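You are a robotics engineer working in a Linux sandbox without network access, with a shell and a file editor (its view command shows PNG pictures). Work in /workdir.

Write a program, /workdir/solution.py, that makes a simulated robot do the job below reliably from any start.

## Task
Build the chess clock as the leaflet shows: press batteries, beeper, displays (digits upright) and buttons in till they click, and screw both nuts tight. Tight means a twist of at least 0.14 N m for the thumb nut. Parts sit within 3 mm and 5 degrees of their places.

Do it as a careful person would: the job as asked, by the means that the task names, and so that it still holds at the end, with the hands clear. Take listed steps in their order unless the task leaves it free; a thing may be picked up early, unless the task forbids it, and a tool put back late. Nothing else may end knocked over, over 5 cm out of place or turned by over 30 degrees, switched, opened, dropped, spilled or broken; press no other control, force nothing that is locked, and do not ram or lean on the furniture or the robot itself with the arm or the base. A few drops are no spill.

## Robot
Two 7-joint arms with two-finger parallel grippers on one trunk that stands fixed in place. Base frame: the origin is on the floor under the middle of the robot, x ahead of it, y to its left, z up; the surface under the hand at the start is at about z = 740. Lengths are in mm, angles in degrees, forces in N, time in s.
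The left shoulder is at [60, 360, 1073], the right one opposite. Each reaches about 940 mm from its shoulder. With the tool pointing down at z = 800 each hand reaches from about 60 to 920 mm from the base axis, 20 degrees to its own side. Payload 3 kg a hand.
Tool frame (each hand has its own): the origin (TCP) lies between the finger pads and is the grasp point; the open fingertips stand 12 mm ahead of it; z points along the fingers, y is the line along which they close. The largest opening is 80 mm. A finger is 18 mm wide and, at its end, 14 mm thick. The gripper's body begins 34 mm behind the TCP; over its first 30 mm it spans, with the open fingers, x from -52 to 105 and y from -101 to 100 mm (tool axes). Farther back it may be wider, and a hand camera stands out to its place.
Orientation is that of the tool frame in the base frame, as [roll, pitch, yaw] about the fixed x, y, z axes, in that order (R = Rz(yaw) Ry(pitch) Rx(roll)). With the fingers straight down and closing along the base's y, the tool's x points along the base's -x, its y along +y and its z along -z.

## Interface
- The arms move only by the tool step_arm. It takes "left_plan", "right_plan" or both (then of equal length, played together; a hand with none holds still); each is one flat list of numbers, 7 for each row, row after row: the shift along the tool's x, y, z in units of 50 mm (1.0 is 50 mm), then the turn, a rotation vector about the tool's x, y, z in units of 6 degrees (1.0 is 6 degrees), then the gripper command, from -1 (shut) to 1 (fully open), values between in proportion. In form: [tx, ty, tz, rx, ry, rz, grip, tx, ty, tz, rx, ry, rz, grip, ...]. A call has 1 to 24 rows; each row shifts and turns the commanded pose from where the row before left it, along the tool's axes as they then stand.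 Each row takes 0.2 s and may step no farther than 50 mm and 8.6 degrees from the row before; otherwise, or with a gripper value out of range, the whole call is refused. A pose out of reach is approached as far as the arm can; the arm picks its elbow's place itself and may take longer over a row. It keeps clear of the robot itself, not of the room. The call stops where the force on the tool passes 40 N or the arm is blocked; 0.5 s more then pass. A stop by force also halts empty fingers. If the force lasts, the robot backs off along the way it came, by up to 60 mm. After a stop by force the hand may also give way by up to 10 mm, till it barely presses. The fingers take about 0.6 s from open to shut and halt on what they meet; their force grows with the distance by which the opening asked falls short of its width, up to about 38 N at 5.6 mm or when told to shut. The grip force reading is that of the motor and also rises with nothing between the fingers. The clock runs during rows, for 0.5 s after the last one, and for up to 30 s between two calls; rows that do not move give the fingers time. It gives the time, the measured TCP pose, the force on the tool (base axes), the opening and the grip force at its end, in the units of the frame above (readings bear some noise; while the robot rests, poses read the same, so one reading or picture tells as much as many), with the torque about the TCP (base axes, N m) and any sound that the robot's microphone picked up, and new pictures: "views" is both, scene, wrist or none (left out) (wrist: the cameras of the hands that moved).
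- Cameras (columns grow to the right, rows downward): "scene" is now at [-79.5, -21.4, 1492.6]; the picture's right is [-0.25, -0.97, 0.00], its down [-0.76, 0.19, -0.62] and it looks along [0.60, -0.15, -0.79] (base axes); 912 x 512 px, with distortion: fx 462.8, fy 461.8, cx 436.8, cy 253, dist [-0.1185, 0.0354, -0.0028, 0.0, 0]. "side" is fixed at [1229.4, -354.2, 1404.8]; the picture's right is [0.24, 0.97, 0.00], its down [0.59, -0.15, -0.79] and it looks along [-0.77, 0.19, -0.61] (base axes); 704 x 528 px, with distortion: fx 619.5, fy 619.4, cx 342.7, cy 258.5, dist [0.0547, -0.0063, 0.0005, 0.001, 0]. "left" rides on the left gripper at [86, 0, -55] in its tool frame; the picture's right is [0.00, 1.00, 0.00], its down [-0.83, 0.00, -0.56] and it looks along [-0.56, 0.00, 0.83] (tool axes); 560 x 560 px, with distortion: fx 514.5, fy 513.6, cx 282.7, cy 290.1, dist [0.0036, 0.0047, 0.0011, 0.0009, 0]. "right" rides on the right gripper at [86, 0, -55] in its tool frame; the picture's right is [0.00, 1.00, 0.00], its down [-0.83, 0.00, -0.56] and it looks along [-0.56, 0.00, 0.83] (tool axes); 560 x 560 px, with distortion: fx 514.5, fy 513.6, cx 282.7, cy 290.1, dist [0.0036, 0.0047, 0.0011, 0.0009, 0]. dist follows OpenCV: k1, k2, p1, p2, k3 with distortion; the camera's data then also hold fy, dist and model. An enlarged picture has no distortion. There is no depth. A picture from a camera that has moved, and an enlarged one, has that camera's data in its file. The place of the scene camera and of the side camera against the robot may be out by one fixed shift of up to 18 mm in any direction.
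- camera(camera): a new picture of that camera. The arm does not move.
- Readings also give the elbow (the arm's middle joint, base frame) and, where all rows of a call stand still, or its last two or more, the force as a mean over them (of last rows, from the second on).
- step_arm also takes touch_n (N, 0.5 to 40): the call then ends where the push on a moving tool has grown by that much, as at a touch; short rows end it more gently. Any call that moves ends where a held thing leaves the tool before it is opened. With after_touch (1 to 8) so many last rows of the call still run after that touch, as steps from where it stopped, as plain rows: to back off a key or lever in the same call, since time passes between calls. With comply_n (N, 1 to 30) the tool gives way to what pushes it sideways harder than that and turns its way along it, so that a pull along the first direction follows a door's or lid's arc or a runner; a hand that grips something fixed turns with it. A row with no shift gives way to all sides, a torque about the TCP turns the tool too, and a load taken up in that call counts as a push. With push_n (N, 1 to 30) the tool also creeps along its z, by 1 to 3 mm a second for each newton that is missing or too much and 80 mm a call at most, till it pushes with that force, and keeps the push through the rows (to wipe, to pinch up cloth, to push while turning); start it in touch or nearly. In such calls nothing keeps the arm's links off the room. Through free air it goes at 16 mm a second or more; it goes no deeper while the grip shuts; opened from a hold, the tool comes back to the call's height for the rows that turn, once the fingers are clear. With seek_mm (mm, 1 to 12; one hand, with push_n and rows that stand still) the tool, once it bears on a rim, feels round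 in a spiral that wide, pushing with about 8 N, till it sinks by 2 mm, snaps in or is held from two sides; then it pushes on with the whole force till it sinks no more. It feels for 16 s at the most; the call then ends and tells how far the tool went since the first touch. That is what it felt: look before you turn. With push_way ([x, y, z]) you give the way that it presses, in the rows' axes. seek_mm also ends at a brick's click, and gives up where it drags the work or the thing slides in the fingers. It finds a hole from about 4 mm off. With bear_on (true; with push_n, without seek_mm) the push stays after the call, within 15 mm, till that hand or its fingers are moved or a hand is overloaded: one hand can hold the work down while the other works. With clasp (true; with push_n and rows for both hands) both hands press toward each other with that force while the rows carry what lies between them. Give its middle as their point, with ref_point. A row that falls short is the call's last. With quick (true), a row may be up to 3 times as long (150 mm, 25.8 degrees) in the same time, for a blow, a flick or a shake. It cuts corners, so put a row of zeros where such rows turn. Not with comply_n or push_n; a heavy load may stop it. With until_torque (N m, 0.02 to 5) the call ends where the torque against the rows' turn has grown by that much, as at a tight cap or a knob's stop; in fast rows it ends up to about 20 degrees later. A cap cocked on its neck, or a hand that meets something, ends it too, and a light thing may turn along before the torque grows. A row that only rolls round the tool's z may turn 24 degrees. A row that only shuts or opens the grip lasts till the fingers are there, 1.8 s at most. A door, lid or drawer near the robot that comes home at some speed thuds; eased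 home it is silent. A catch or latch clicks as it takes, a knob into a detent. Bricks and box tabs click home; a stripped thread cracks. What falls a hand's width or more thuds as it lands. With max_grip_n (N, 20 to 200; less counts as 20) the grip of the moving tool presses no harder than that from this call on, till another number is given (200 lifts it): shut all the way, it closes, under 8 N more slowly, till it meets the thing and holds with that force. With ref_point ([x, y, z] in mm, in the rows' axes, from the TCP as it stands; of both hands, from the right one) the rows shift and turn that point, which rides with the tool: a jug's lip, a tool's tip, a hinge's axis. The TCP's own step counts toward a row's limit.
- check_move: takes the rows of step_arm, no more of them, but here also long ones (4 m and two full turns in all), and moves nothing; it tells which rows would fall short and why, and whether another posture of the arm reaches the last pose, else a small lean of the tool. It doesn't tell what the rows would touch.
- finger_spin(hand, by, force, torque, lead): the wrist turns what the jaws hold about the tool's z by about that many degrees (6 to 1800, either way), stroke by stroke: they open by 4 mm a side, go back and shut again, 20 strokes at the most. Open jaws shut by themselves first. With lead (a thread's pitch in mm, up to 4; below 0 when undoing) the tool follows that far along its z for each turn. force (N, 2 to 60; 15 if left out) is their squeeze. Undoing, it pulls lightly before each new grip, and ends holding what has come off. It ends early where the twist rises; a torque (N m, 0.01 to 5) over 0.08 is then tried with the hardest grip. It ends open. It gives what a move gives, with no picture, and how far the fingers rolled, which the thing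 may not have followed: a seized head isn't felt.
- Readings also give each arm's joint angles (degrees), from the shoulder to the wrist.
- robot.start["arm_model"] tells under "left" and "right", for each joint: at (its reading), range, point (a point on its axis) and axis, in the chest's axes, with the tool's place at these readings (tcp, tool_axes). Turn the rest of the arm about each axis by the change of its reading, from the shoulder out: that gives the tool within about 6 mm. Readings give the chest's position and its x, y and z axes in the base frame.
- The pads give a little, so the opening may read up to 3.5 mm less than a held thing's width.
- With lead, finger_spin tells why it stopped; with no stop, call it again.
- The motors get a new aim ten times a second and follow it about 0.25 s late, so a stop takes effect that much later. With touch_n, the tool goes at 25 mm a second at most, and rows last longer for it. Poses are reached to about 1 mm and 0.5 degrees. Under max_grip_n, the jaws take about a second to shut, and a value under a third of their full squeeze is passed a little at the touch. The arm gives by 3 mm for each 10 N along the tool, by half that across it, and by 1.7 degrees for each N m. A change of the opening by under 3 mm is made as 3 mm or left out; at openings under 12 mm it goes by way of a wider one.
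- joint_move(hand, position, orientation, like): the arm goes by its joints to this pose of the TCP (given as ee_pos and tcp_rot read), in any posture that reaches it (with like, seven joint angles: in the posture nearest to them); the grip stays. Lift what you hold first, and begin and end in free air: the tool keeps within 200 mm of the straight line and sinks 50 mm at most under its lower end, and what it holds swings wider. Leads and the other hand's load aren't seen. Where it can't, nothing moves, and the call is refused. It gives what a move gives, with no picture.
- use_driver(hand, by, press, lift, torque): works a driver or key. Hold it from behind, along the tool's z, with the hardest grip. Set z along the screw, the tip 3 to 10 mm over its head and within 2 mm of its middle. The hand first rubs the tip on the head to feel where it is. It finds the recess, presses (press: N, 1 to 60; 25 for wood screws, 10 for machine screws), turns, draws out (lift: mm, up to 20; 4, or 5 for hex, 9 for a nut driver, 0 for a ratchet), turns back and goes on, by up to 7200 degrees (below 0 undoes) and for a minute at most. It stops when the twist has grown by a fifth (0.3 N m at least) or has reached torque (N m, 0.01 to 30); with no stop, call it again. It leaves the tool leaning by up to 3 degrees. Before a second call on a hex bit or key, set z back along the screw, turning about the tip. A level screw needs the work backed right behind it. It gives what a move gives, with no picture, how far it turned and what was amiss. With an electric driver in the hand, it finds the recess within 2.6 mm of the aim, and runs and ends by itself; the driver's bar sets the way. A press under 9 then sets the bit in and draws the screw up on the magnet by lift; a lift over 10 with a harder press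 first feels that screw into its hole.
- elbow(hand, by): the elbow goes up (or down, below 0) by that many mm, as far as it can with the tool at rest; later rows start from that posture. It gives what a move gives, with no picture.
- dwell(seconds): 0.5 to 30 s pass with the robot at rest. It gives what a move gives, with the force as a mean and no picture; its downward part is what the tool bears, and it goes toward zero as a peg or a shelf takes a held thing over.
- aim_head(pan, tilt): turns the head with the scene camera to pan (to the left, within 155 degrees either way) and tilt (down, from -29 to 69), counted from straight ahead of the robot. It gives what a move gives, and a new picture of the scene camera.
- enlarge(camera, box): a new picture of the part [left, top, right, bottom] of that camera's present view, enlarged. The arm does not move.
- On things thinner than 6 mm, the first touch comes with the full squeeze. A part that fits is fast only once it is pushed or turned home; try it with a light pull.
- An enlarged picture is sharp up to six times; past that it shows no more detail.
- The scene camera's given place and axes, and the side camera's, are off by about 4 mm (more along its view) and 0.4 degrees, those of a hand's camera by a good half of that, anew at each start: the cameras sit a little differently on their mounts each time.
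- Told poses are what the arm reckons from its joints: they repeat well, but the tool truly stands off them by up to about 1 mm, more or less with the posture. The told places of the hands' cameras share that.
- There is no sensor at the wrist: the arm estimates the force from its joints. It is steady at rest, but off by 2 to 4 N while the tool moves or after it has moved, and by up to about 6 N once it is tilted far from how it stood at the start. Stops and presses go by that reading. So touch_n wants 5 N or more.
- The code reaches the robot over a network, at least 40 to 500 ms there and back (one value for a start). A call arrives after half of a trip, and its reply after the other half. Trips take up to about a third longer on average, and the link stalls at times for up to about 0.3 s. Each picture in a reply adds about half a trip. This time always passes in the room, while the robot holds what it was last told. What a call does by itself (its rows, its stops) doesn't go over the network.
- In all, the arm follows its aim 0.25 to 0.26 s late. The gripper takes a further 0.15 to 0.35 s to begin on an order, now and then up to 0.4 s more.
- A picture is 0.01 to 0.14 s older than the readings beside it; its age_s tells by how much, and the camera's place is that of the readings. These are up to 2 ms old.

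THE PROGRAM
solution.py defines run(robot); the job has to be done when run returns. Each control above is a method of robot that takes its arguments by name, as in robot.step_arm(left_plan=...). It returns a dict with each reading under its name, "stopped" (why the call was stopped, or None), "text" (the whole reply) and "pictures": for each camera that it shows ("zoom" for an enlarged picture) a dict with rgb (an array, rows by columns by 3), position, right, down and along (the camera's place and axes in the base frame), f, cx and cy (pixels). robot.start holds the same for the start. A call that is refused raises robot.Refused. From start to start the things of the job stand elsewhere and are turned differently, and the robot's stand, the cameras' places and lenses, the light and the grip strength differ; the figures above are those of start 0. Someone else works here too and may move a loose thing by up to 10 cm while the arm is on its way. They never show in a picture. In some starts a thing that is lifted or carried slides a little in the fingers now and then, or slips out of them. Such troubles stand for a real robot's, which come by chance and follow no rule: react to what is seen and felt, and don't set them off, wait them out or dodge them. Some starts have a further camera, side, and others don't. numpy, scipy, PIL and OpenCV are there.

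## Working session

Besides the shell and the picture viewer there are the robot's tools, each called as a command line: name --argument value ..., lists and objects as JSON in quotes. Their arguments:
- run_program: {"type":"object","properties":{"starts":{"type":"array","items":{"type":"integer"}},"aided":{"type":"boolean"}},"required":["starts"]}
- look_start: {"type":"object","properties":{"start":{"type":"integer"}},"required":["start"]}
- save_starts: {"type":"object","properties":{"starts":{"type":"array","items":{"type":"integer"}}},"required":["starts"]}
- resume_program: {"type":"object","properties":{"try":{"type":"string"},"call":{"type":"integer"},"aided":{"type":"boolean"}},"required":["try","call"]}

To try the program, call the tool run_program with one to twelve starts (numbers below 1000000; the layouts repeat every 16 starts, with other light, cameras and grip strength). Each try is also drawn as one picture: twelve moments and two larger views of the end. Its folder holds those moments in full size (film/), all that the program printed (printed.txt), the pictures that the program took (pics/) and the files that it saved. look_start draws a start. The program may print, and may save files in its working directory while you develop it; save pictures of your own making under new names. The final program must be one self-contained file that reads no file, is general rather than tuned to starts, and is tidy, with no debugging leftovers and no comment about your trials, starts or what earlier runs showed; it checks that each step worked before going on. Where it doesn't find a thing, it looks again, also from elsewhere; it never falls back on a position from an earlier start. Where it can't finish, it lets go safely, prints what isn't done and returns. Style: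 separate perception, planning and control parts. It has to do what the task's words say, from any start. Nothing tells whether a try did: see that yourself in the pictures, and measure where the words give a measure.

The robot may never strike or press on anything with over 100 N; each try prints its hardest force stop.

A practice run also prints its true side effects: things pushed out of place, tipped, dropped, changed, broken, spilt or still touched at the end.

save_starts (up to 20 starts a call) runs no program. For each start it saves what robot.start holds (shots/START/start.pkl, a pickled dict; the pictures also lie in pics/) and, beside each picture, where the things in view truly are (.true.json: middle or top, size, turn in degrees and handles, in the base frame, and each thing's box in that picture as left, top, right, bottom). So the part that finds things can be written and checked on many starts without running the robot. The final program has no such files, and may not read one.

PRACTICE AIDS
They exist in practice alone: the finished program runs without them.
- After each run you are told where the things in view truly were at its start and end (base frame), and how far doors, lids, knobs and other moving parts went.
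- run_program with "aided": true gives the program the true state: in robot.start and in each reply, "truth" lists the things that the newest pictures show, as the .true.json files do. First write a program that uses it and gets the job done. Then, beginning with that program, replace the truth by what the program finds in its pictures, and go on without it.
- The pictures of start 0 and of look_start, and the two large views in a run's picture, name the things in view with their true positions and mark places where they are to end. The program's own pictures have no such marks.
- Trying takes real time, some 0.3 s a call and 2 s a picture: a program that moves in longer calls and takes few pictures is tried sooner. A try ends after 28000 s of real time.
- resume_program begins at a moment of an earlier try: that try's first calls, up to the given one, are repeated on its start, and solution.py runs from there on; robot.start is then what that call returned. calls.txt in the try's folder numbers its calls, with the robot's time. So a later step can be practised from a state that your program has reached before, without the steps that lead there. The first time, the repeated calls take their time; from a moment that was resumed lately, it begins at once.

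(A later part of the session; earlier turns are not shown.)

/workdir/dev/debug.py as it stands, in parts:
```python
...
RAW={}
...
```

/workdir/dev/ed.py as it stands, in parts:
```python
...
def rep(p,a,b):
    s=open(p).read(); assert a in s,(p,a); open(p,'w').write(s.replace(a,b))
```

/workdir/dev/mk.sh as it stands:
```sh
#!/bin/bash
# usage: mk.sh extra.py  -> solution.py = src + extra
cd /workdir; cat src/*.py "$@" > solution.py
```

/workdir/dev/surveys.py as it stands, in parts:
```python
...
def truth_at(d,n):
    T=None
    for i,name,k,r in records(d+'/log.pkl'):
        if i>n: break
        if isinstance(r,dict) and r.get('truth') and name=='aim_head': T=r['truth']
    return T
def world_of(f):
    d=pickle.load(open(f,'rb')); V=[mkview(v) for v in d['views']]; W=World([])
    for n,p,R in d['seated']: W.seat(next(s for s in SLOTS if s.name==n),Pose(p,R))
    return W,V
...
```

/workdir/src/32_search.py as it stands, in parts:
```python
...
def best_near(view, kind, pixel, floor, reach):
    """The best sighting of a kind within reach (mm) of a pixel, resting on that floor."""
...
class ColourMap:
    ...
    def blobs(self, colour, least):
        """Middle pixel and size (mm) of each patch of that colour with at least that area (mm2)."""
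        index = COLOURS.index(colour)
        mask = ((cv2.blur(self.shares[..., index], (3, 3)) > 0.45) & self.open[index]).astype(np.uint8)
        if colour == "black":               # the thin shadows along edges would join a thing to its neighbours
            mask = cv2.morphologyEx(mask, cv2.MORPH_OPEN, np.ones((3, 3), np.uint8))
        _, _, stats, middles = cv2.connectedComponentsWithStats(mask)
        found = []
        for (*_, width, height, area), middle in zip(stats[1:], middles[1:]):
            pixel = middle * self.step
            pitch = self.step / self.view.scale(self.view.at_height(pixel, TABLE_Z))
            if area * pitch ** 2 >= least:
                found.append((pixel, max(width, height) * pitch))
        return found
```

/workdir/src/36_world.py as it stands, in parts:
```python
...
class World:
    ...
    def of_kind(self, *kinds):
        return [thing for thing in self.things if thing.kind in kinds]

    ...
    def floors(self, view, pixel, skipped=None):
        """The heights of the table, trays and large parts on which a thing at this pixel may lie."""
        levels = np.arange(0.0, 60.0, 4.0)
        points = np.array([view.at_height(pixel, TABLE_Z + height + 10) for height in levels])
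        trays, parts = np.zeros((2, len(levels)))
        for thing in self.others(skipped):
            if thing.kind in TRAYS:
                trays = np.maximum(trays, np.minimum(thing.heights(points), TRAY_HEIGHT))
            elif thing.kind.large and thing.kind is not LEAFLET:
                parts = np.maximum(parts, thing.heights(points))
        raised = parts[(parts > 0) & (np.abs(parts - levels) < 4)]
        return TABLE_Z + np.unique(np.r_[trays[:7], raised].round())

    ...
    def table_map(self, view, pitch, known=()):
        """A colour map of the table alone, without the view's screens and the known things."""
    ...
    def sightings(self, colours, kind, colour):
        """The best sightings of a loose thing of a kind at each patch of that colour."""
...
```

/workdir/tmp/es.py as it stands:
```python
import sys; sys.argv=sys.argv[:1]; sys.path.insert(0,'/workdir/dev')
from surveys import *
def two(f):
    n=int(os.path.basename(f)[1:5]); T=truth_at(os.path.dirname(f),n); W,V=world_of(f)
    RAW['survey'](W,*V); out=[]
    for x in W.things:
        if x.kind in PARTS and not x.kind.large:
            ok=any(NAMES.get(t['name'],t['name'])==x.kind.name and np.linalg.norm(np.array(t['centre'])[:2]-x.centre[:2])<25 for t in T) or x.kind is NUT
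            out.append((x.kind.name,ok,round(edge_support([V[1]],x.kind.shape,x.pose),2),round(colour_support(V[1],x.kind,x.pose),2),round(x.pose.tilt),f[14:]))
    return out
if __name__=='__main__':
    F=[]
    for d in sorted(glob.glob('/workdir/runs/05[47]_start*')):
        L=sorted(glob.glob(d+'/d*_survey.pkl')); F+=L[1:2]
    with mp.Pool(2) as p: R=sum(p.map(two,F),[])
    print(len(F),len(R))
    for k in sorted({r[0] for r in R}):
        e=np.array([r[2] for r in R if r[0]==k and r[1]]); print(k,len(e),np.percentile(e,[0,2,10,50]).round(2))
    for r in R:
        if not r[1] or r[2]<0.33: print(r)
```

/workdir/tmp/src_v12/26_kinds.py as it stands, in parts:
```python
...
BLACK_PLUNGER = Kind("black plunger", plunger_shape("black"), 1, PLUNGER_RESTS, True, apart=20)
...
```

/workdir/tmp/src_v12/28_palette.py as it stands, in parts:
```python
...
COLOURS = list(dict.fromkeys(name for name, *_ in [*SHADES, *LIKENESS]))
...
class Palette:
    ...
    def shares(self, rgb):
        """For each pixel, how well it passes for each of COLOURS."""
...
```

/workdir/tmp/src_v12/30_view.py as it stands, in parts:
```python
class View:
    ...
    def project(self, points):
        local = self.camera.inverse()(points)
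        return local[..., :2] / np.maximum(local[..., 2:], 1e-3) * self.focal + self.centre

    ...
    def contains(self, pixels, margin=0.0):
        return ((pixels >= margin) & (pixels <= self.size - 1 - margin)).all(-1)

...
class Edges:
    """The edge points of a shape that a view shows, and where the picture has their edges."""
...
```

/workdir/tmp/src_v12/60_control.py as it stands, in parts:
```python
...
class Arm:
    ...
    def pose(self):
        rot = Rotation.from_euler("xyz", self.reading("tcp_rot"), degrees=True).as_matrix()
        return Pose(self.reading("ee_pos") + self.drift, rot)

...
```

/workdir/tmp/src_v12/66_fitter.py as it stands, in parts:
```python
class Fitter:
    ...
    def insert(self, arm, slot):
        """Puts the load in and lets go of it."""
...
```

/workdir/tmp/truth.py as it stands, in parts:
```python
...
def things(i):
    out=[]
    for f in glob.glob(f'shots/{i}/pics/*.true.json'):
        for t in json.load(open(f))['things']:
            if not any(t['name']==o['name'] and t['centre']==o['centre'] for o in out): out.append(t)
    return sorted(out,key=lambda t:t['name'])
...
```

View /workdir/tmp/a.png

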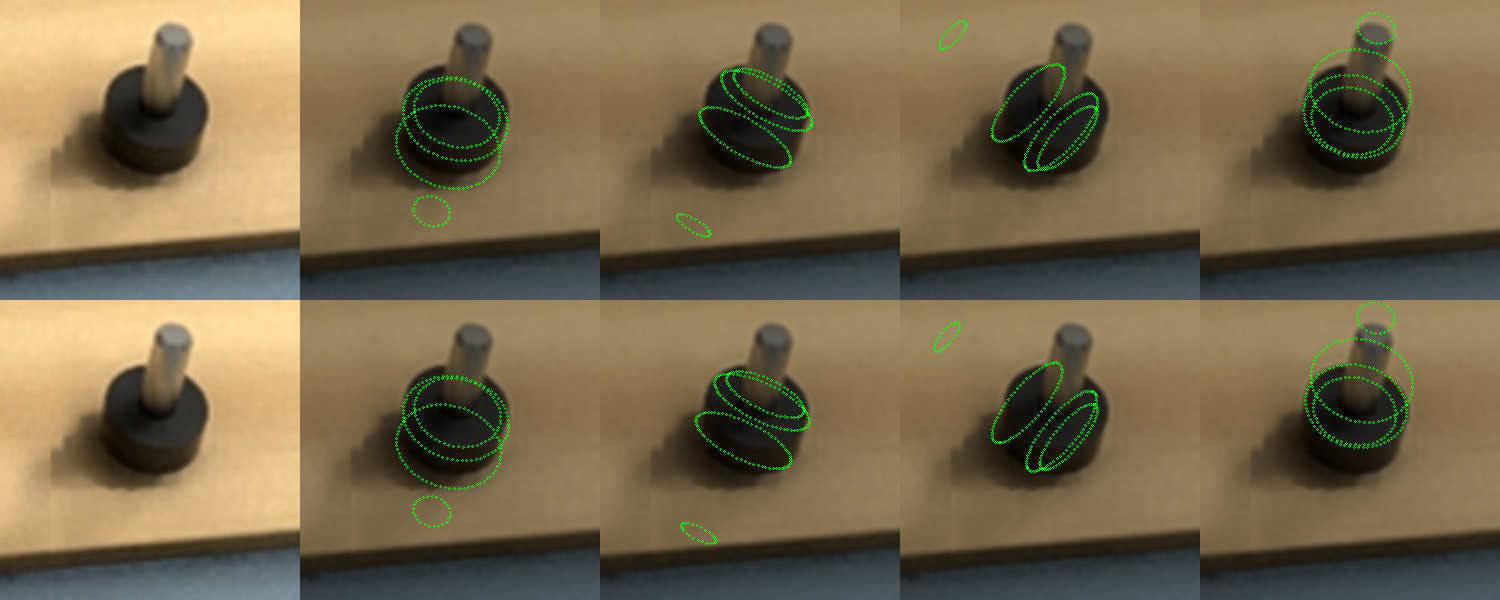

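```bash
cd /workdir && sed -i 's/np.r_\[trays\[:7\], raised\]/np.r_[trays[:4], raised]/' src/36_world.py && diff -r tmp/src_v12 src; dev/mk.sh dev/debug.py tmp/first.py; (time timeout 560 python tmp/es.py)
```

```text
diff -r tmp/src_v12/32_search.py src/32_search.py
11,12c11,12
<         self.score = ((colour_support(view, kind, pose) + edge_support([view], kind.shape, pose)) / 2
<                       + 0.1 * mark_support(view, kind.shape, pose))
---
>         self.edges = edge_support([view], kind.shape, pose)
>         self.score = (colour_support(view, kind, pose) + self.edges) / 2 + 0.1 * mark_support(view, kind.shape, pose)
167a168,169
>         if colour == "black":               # the thin shadows along edges would join a thing to its neighbours
>             mask = cv2.morphologyEx(mask, cv2.MORPH_OPEN, np.ones((3, 3), np.uint8))
diff -r tmp/src_v12/36_world.py src/36_world.py
126,128c126,127
<     def sightings(self, colours, kind, colour):
<         """The best sightings of a kind at each patch of that colour, but for the parts that are in the clock."""
<         view, least_area = colours.view, 0.06 * kind.span ** 2 / (1 + 2 * (kind is ROCKER))
---
>     def loose(self, view, kind, sighting):
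>         """Whether a sighting lies on the table and is not one of a part that is in the clock."""
130a130,136
>         on_table = cv2.pointPolygonTest(self.outline, sighting.pose(kind.middle)[:2].tolist(), False) > 0
>         return on_table and all(np.linalg.norm(sighting.spot - spot) > 8 for spot in built_in)
> 
>     def sightings(self, colours, kind, colour):
>         """The best sightings of a loose thing of a kind at each patch of that colour."""
>         view, least_area = colours.view, 0.06 * kind.span ** 2 / (1 + 2 * (kind is ROCKER))
>         least_edges = 0.3 if colour == "black" else 0       # shadows are black, too
135c141
<                 if self.plausible(view, kind, found) and all(np.linalg.norm(found.spot - at) > 8 for at in built_in):
---
>                 if self.plausible(view, kind, found) and found.edges >= least_edges and self.loose(view, kind, found):
24 335
battery 48 [0.63 0.71 0.75 0.79]
beeper 24 [0.79 0.8  0.82 0.87]
black plunger 23 [0.7  0.7  0.74 0.78]
button 96 [0.43 0.46 0.5  0.62]
display 48 [0.51 0.51 0.65 0.7 ]
nut 47 [0.77 0.78 0.82 0.86]
rocker bar 24 [0.79 0.81 0.85 0.87]
white plunger 24 [0.78 0.79 0.8  0.85]
('black plunger', False, 0.96, 0.31, 180, '057_start162/d0027_survey.pkl')
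real	4m56.938s
user	9m23.502s
sys	0m5.367s
```

```bash
cd /workdir && cat > tmp/fp4.py <<'E'
import sys; sys.argv=sys.argv[:1]; sys.path.insert(0,'/workdir/dev')
from surveys import *
f='/workdir/runs/057_start162/d0027_survey.pkl'
W,V=world_of(f); close=V[1]; T=truth_at(os.path.dirname(f),27); print([(t['name'],t['centre'],t['tilt']) for t in T if 'plunger' in t['name']])
RAW['survey'](W,*V); KK=BLACK_PLUNGER; b=W.of_kind(KK)[0]; print(b.pose); W.things.remove(b)
colours=W.table_map(close,1.3,W.things); ims=[]
for s in W.sightings(colours,KK,'black'):
    print(s.pose,s.score,s.edges,len(Edges(close,KK.shape,s.pose)),close.project(s.pose.p),close.size)
    ims.append(s)
big=cv2.copyMakeBorder(close.rgb[...,::-1],100,100,100,100,0); out=[]
for s in ims[:5]:
    x,y=close.project(s.pose(KK.middle)).astype(int); im=cv2.resize(big[y+50:y+150,x+50:x+150],None,fx=3,fy=3)
    for p in close.project(s.pose(KK.shape.points)): cv2.circle(im,tuple(int(v) for v in (p-[x-50,y-50]+.5)*3),1,(0,255,0))
    out.append(im)
cv2.imwrite('/workdir/tmp/a.png',np.hstack(out))
E
python tmp/fp4.py; grep -n "def edge_support" -A14 src/30_view.py; grep -n "class Edges" -A45 src/30_view.py
```

```text
[('white plunger', [604.0, -532.0, 758.0], 0), ('black plunger', [836.0, -245.0, 758.0], 0)]
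at [1066.8 -556.   777. ], turned -180.0, tilted 180.0
at [1066.8 -556.   777. ], turned -180.0, tilted 180.0 0.57496116505248 0.9584261617299448 18 [1513.98135199  -28.45201376] [2123  771]
at [782.7   7.1 744.5], turned 65.2, tilted 87.9 0.41901150809518395 0.413264496064025 222 [1023.15707005  196.02239366] [2123  771]
217:def edge_support(views, shape, pose):
218-    """The share of the shape's visible edges that the pictures bear out."""
219-    shares = [seen.weights * np.exp(-(seen.found / max(1.2, 0.4 * seen.scale)) ** 2)
220-              for seen in matched_edges(views, shape, pose, False, 0.8)]
221-    return float(np.concatenate(shares).mean()) if shares else 0.0
222-
223-
224-def vote(views, shape, pose, spread):
225-    """The pose, within about that spread, at which most of the shape's edges fall on the pictures'."""
226-    spread, pitch, half = np.asarray(spread, float), 0.15, 40
227-    edges = [seen for seen in (Edges(view, shape, pose) for view in views) if len(seen)]
228-    if not edges:
229-        return pose
230-    table = np.vstack([seen.evidence(half * pitch * seen.scale - 1e-6, pitch * seen.scale) for seen in edges])
231-    slopes = np.vstack([seen.slopes(pose) / seen.scale for seen in edges])
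101:class Edges:
102-    """The edge points of a shape that a view shows, and where the picture has their edges."""
103-
104-    def __init__(self, view, shape, pose):
105-        self.view, self.shape, self.pose = view, shape, pose
106-        self.scale = view.scale(pose.p)
107-        eye = pose.inverse()(view.camera.p)
108-        sharp, tangents, shifts = shape.edges(eye)
109-        points = sharp + shifts
110-        pixels = view.project(pose(points))
111-        along = view.project(pose(points + 0.1 * tangents)) - pixels
112-        keep = view.contains(pixels, 4) & (np.linalg.norm(along, axis=1) > 0.025 * self.scale)
113-        keep[keep] = ~shape.hides(eye, sharp[keep]) & ~view.hidden(pose(sharp[keep]))
114-        self.points, self.pixels = points[keep], pixels[keep]
115-        self.normals = unit(along[keep]) @ np.array([[0.0, 1.0], [-1.0, 0.0]])
116-        self.found = np.zeros(len(self.points))
117-        self.weights = np.zeros(len(self.points))
118-
119-    def __len__(self):
120-        return len(self.points)
121-
122-    def _profiles(self, offsets, breadth):
123-        sideways = self.normals[:, ::-1] * [1, -1]
124-        line = self.pixels[:, None] + offsets[None, :, None] * self.normals[:, None]
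125-        return sum(sample(self.view.smooth, line + shift * sideways[:, None])
126-                   for shift in (-breadth, 0, breadth)) / 3
127-
128-    def match_colour(self, reach):
129-        """Finds along each normal, within reach (mm), where the colours change as they should."""
130-        sides = [self.view.expected_colours(self.shape, self.pose, self.pixels + step * self.scale * self.normals)
131-                 for step in (-0.7, 0.7)]
132-        before, after = (np.maximum(colour_weights(names, self.shape.colour), 0) for names in sides)
133-        pitch = max(0.6, reach * self.scale / 14)
134-        depth = max(3, int(round(1.2 * self.scale / pitch)))
135-        count = int(np.ceil(reach * self.scale / pitch)) + depth
136-        offsets = (np.arange(2 * count) - count + 0.5) * pitch
137-        profile = np.einsum("pok,pk->po", self.view.palette.shares(self._profiles(offsets, 1.0)), before - after)
138-        sums = np.pad(np.cumsum(profile, 1), ((0, 0), (1, 0)))
139-        drop = (2 * sums[:, depth:-depth] - sums[:, :-2 * depth] - sums[:, 2 * depth:]) / depth
140-        places = np.arange(depth - count, count - depth + 1) * pitch
141-        best = (drop * np.exp(-0.7 * (places / (reach * self.scale)) ** 2)).argmax(1)
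142-        self.found = places[best]
143-        self.weights = np.clip((drop[np.arange(len(best)), best] - 0.2) / 0.3, 0, 1)
144-
145-    def evidence(self, reach, pitch):
146-        """For each point and each offset along its normal (pixels), how clear a step lies there."""
```

View /workdir/tmp/a.png

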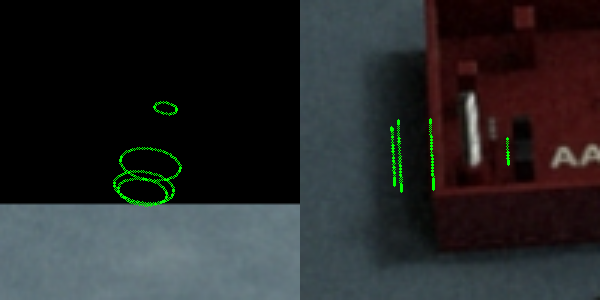

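```bash
cd /workdir && cat >> tmp/fp4.py <<'E'
i=COLOURS.index('black'); px=close.project(np.array([836,-245,765.])); x,y=px.astype(int)
mask=((cv2.blur(colours.shares[...,i],(3,3))>0.45)&colours.open[i]).astype('u1'); m2=cv2.morphologyEx(mask,cv2.MORPH_OPEN,np.ones((3,3),'u1'))
R=lambda m:cv2.resize(np.dstack(m).astype('u1'),tuple(close.size),interpolation=cv2.INTER_NEAREST)[y-60:y+60,x-60:x+60]
a=cv2.resize(np.hstack([close.rgb[y-60:y+60,x-60:x+60,::-1],R([colours.shares[...,i]*255,colours.open[i]*100,mask*0]),R([mask*255,m2*255,m2*255])]),None,fx=4,fy=4)
cv2.imwrite('/workdir/tmp/a.png',a)
for p,s in colours.blobs('black',10):
    if np.linalg.norm(p-px)<80:
        b=best_near(close,KK,p,740,14); print(p-px,s,b.pose,b.score,b.edges)
E
python tmp/fp4.py; grep -n "def stitched" -A22 src/30_view.py; grep -n "def contains" -B2 -A5 src/30_view.py
```

```text
[('white plunger', [604.0, -532.0, 758.0], 0), ('black plunger', [836.0, -245.0, 758.0], 0)]
at [1066.8 -556.   777. ], turned -180.0, tilted 180.0
at [1066.8 -556.   777. ], turned -180.0, tilted 180.0 0.57496116505248 0.9584261617299448 18 [1513.98135199  -28.45201376] [2123  771]
at [782.7   7.1 744.5], turned 65.2, tilted 87.9 0.41901150809518395 0.413264496064025 222 [1023.15707005  196.02239366] [2123  771]
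[ 9.83798052 -7.37454485] 6.477477392456259 at [ 836.2 -247.2  740. ], turned 3.4, tilted 0.0 0.7539239573628052 0.8088859415353028
[1.8460325  1.09039601] 17.675095736140918 at [ 836.2 -247.2  740. ], turned -4.1, tilted 0.0 0.7539081532039795 0.8088821089821168
74:def stitched(pictures):
75-    """One picture from enlarged parts of the same view."""
76-    focal = float(np.median([picture["f"] for picture in pictures]))
77-    spans = [np.array([[0, 0], np.array(picture["rgb"].shape[1::-1]) - 1]) - [picture["cx"], picture["cy"]]
78-             for picture in pictures]
79-    corners = np.vstack([span * focal / picture["f"] for span, picture in zip(spans, pictures)])
80-    centre, size = -corners.min(0), np.ptp(corners, axis=0).astype(int)
81-    rgb = np.zeros((size[1], size[0], 3), np.uint8)
82-    for picture in pictures:
83-        gain = focal / picture["f"]
84-        shift = centre - gain * np.array([picture["cx"], picture["cy"]])
85-        cv2.warpAffine(np.ascontiguousarray(picture["rgb"]), np.c_[gain * np.eye(2), shift], size.tolist(),
86-                       rgb, cv2.INTER_LINEAR, cv2.BORDER_TRANSPARENT)
87-    return {**pictures[0], "rgb": rgb, "f": focal, "cx": centre[0], "cy": centre[1]}
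88-
89-
90-def sample(image, pixels):
91-    """Bilinear values of an image at a two-dimensional array of pixel places."""
92-    pixels = pixels.astype(np.float32)
93-    return cv2.remap(image, pixels[..., 0], pixels[..., 1], cv2.INTER_LINEAR,
94-                     borderMode=cv2.BORDER_REPLICATE)
95-
96-
43-        return float(self.focal[0] / max(self.depth(point), 1.0))
44-
45:    def contains(self, pixels, margin=0.0):
46-        return ((pixels >= margin) & (pixels <= self.size - 1 - margin)).all(-1)
47-
48-    def hidden(self, points, skin=-0.6):
49-        covered = np.zeros(len(points), bool)
50-        for shape, pose in self.screens:
```

View /workdir/tmp/a.png

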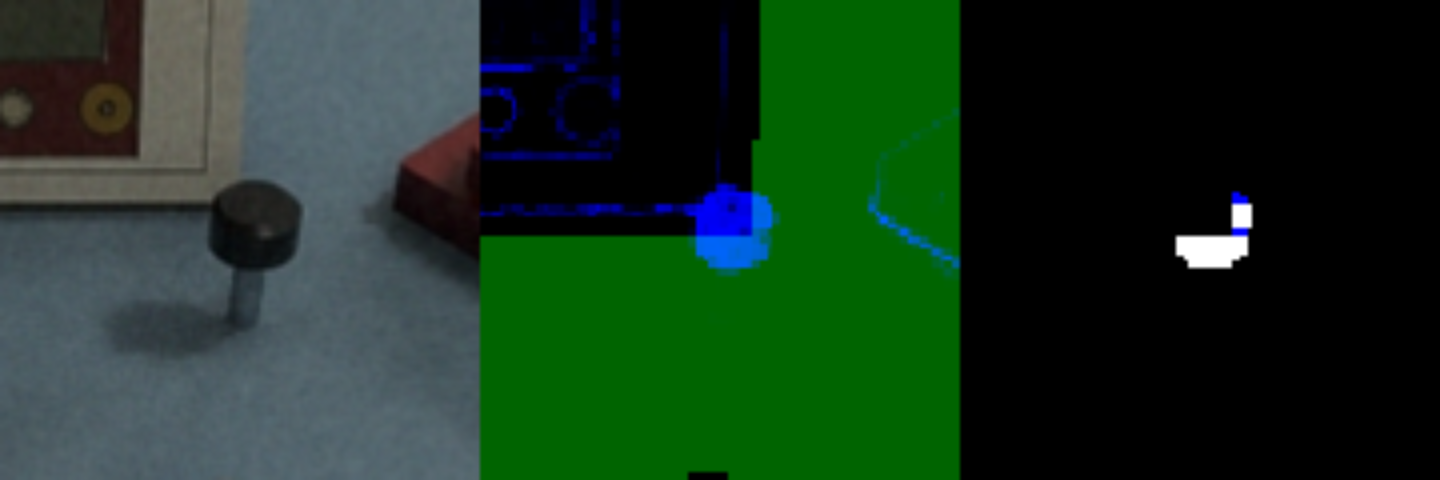

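```bash
cd /workdir && python - <<'E'
import sys; sys.path.insert(0,'dev')
from ed import *
rep('src/32_search.py',"""        mask = ((cv2.blur(self.shares[..., index], (3, 3)) > 0.45) & self.open[index]).astype(np.uint8)
""","""        mask = (cv2.blur(self.shares[..., index], (3, 3)) > 0.45).astype(np.uint8)
""")
rep('src/32_search.py',"cv2.connectedComponentsWithStats(mask)","cv2.connectedComponentsWithStats(mask & self.open[index])")
rep('src/36_world.py','''        """Whether a sighting lies on the table and is not one of a part that is in the clock."""
''','''        """Whether a sighting lies in view on the table and is not one of a part that is in the clock."""
        middle = sighting.pose(kind.middle)
''')
rep('src/36_world.py','''        on_table = cv2.pointPolygonTest(self.outline, sighting.pose(kind.middle)[:2].tolist(), False) > 0
        return on_table and all(np.linalg.norm(sighting.spot - spot) > 8 for spot in built_in)
''','''        return (view.contains(view.project(middle))
                and cv2.pointPolygonTest(self.outline, middle[:2].tolist(), False) > 0
                and all(np.linalg.norm(sighting.spot - spot) > 8 for spot in built_in))
''')
E
dev/mk.sh dev/debug.py tmp/first.py; sed -i 's/if not r\[1\] or r\[2\]<0.33/if not r[1] or r[2]<0.35/' tmp/es.py; (time timeout 570 python tmp/es.py)
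```

```text
24 335
battery 48 [0.63 0.71 0.75 0.79]
beeper 24 [0.79 0.8  0.82 0.87]
black plunger 24 [0.7  0.7  0.74 0.78]
button 96 [0.43 0.46 0.5  0.62]
display 48 [0.51 0.51 0.65 0.7 ]
nut 47 [0.77 0.78 0.82 0.86]
rocker bar 24 [0.79 0.81 0.85 0.87]
white plunger 24 [0.78 0.79 0.8  0.85]
real	4m3.477s
user	7m43.146s
sys	0m4.607s
```

```bash
cd /workdir && python dev/unused.py; awk 'length>120{print FILENAME": "FNR}' src/*.py; dev/mk.sh; cp solution.py tmp/final_v13.py; rm -rf tmp/src_v13; cp -r src tmp/src_v13; python -c "import ast;ast.parse(open('solution.py').read())"; wc -l solution.py; grep -nE "open\(|pickle|truth|imwrite|print\(" solution.py; head -20 solution.py
```

```text
long calibrate 36
local strike left_open
local strike left_open
name left_open
name left_open
2865 solution.py
2844:                print(f"Setback: {setback}.")
2861:        print("Not done: " + "; ".join(undone) + "." if undone else "The chess clock is built.")
"""Builds the chess clock of the leaflet with a two-armed robot.

Lengths are in mm, angles in degrees, forces in N.  The file has five parts: geometry,
shapes (what the parts look like), perception, planning and control; the job itself is
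at the end.
"""

import collections
import contextlib
import copy
import functools
import itertools

import cv2
import numpy as np
from scipy.spatial.transform import Rotation


# ======================================================================================
# Geometry
```

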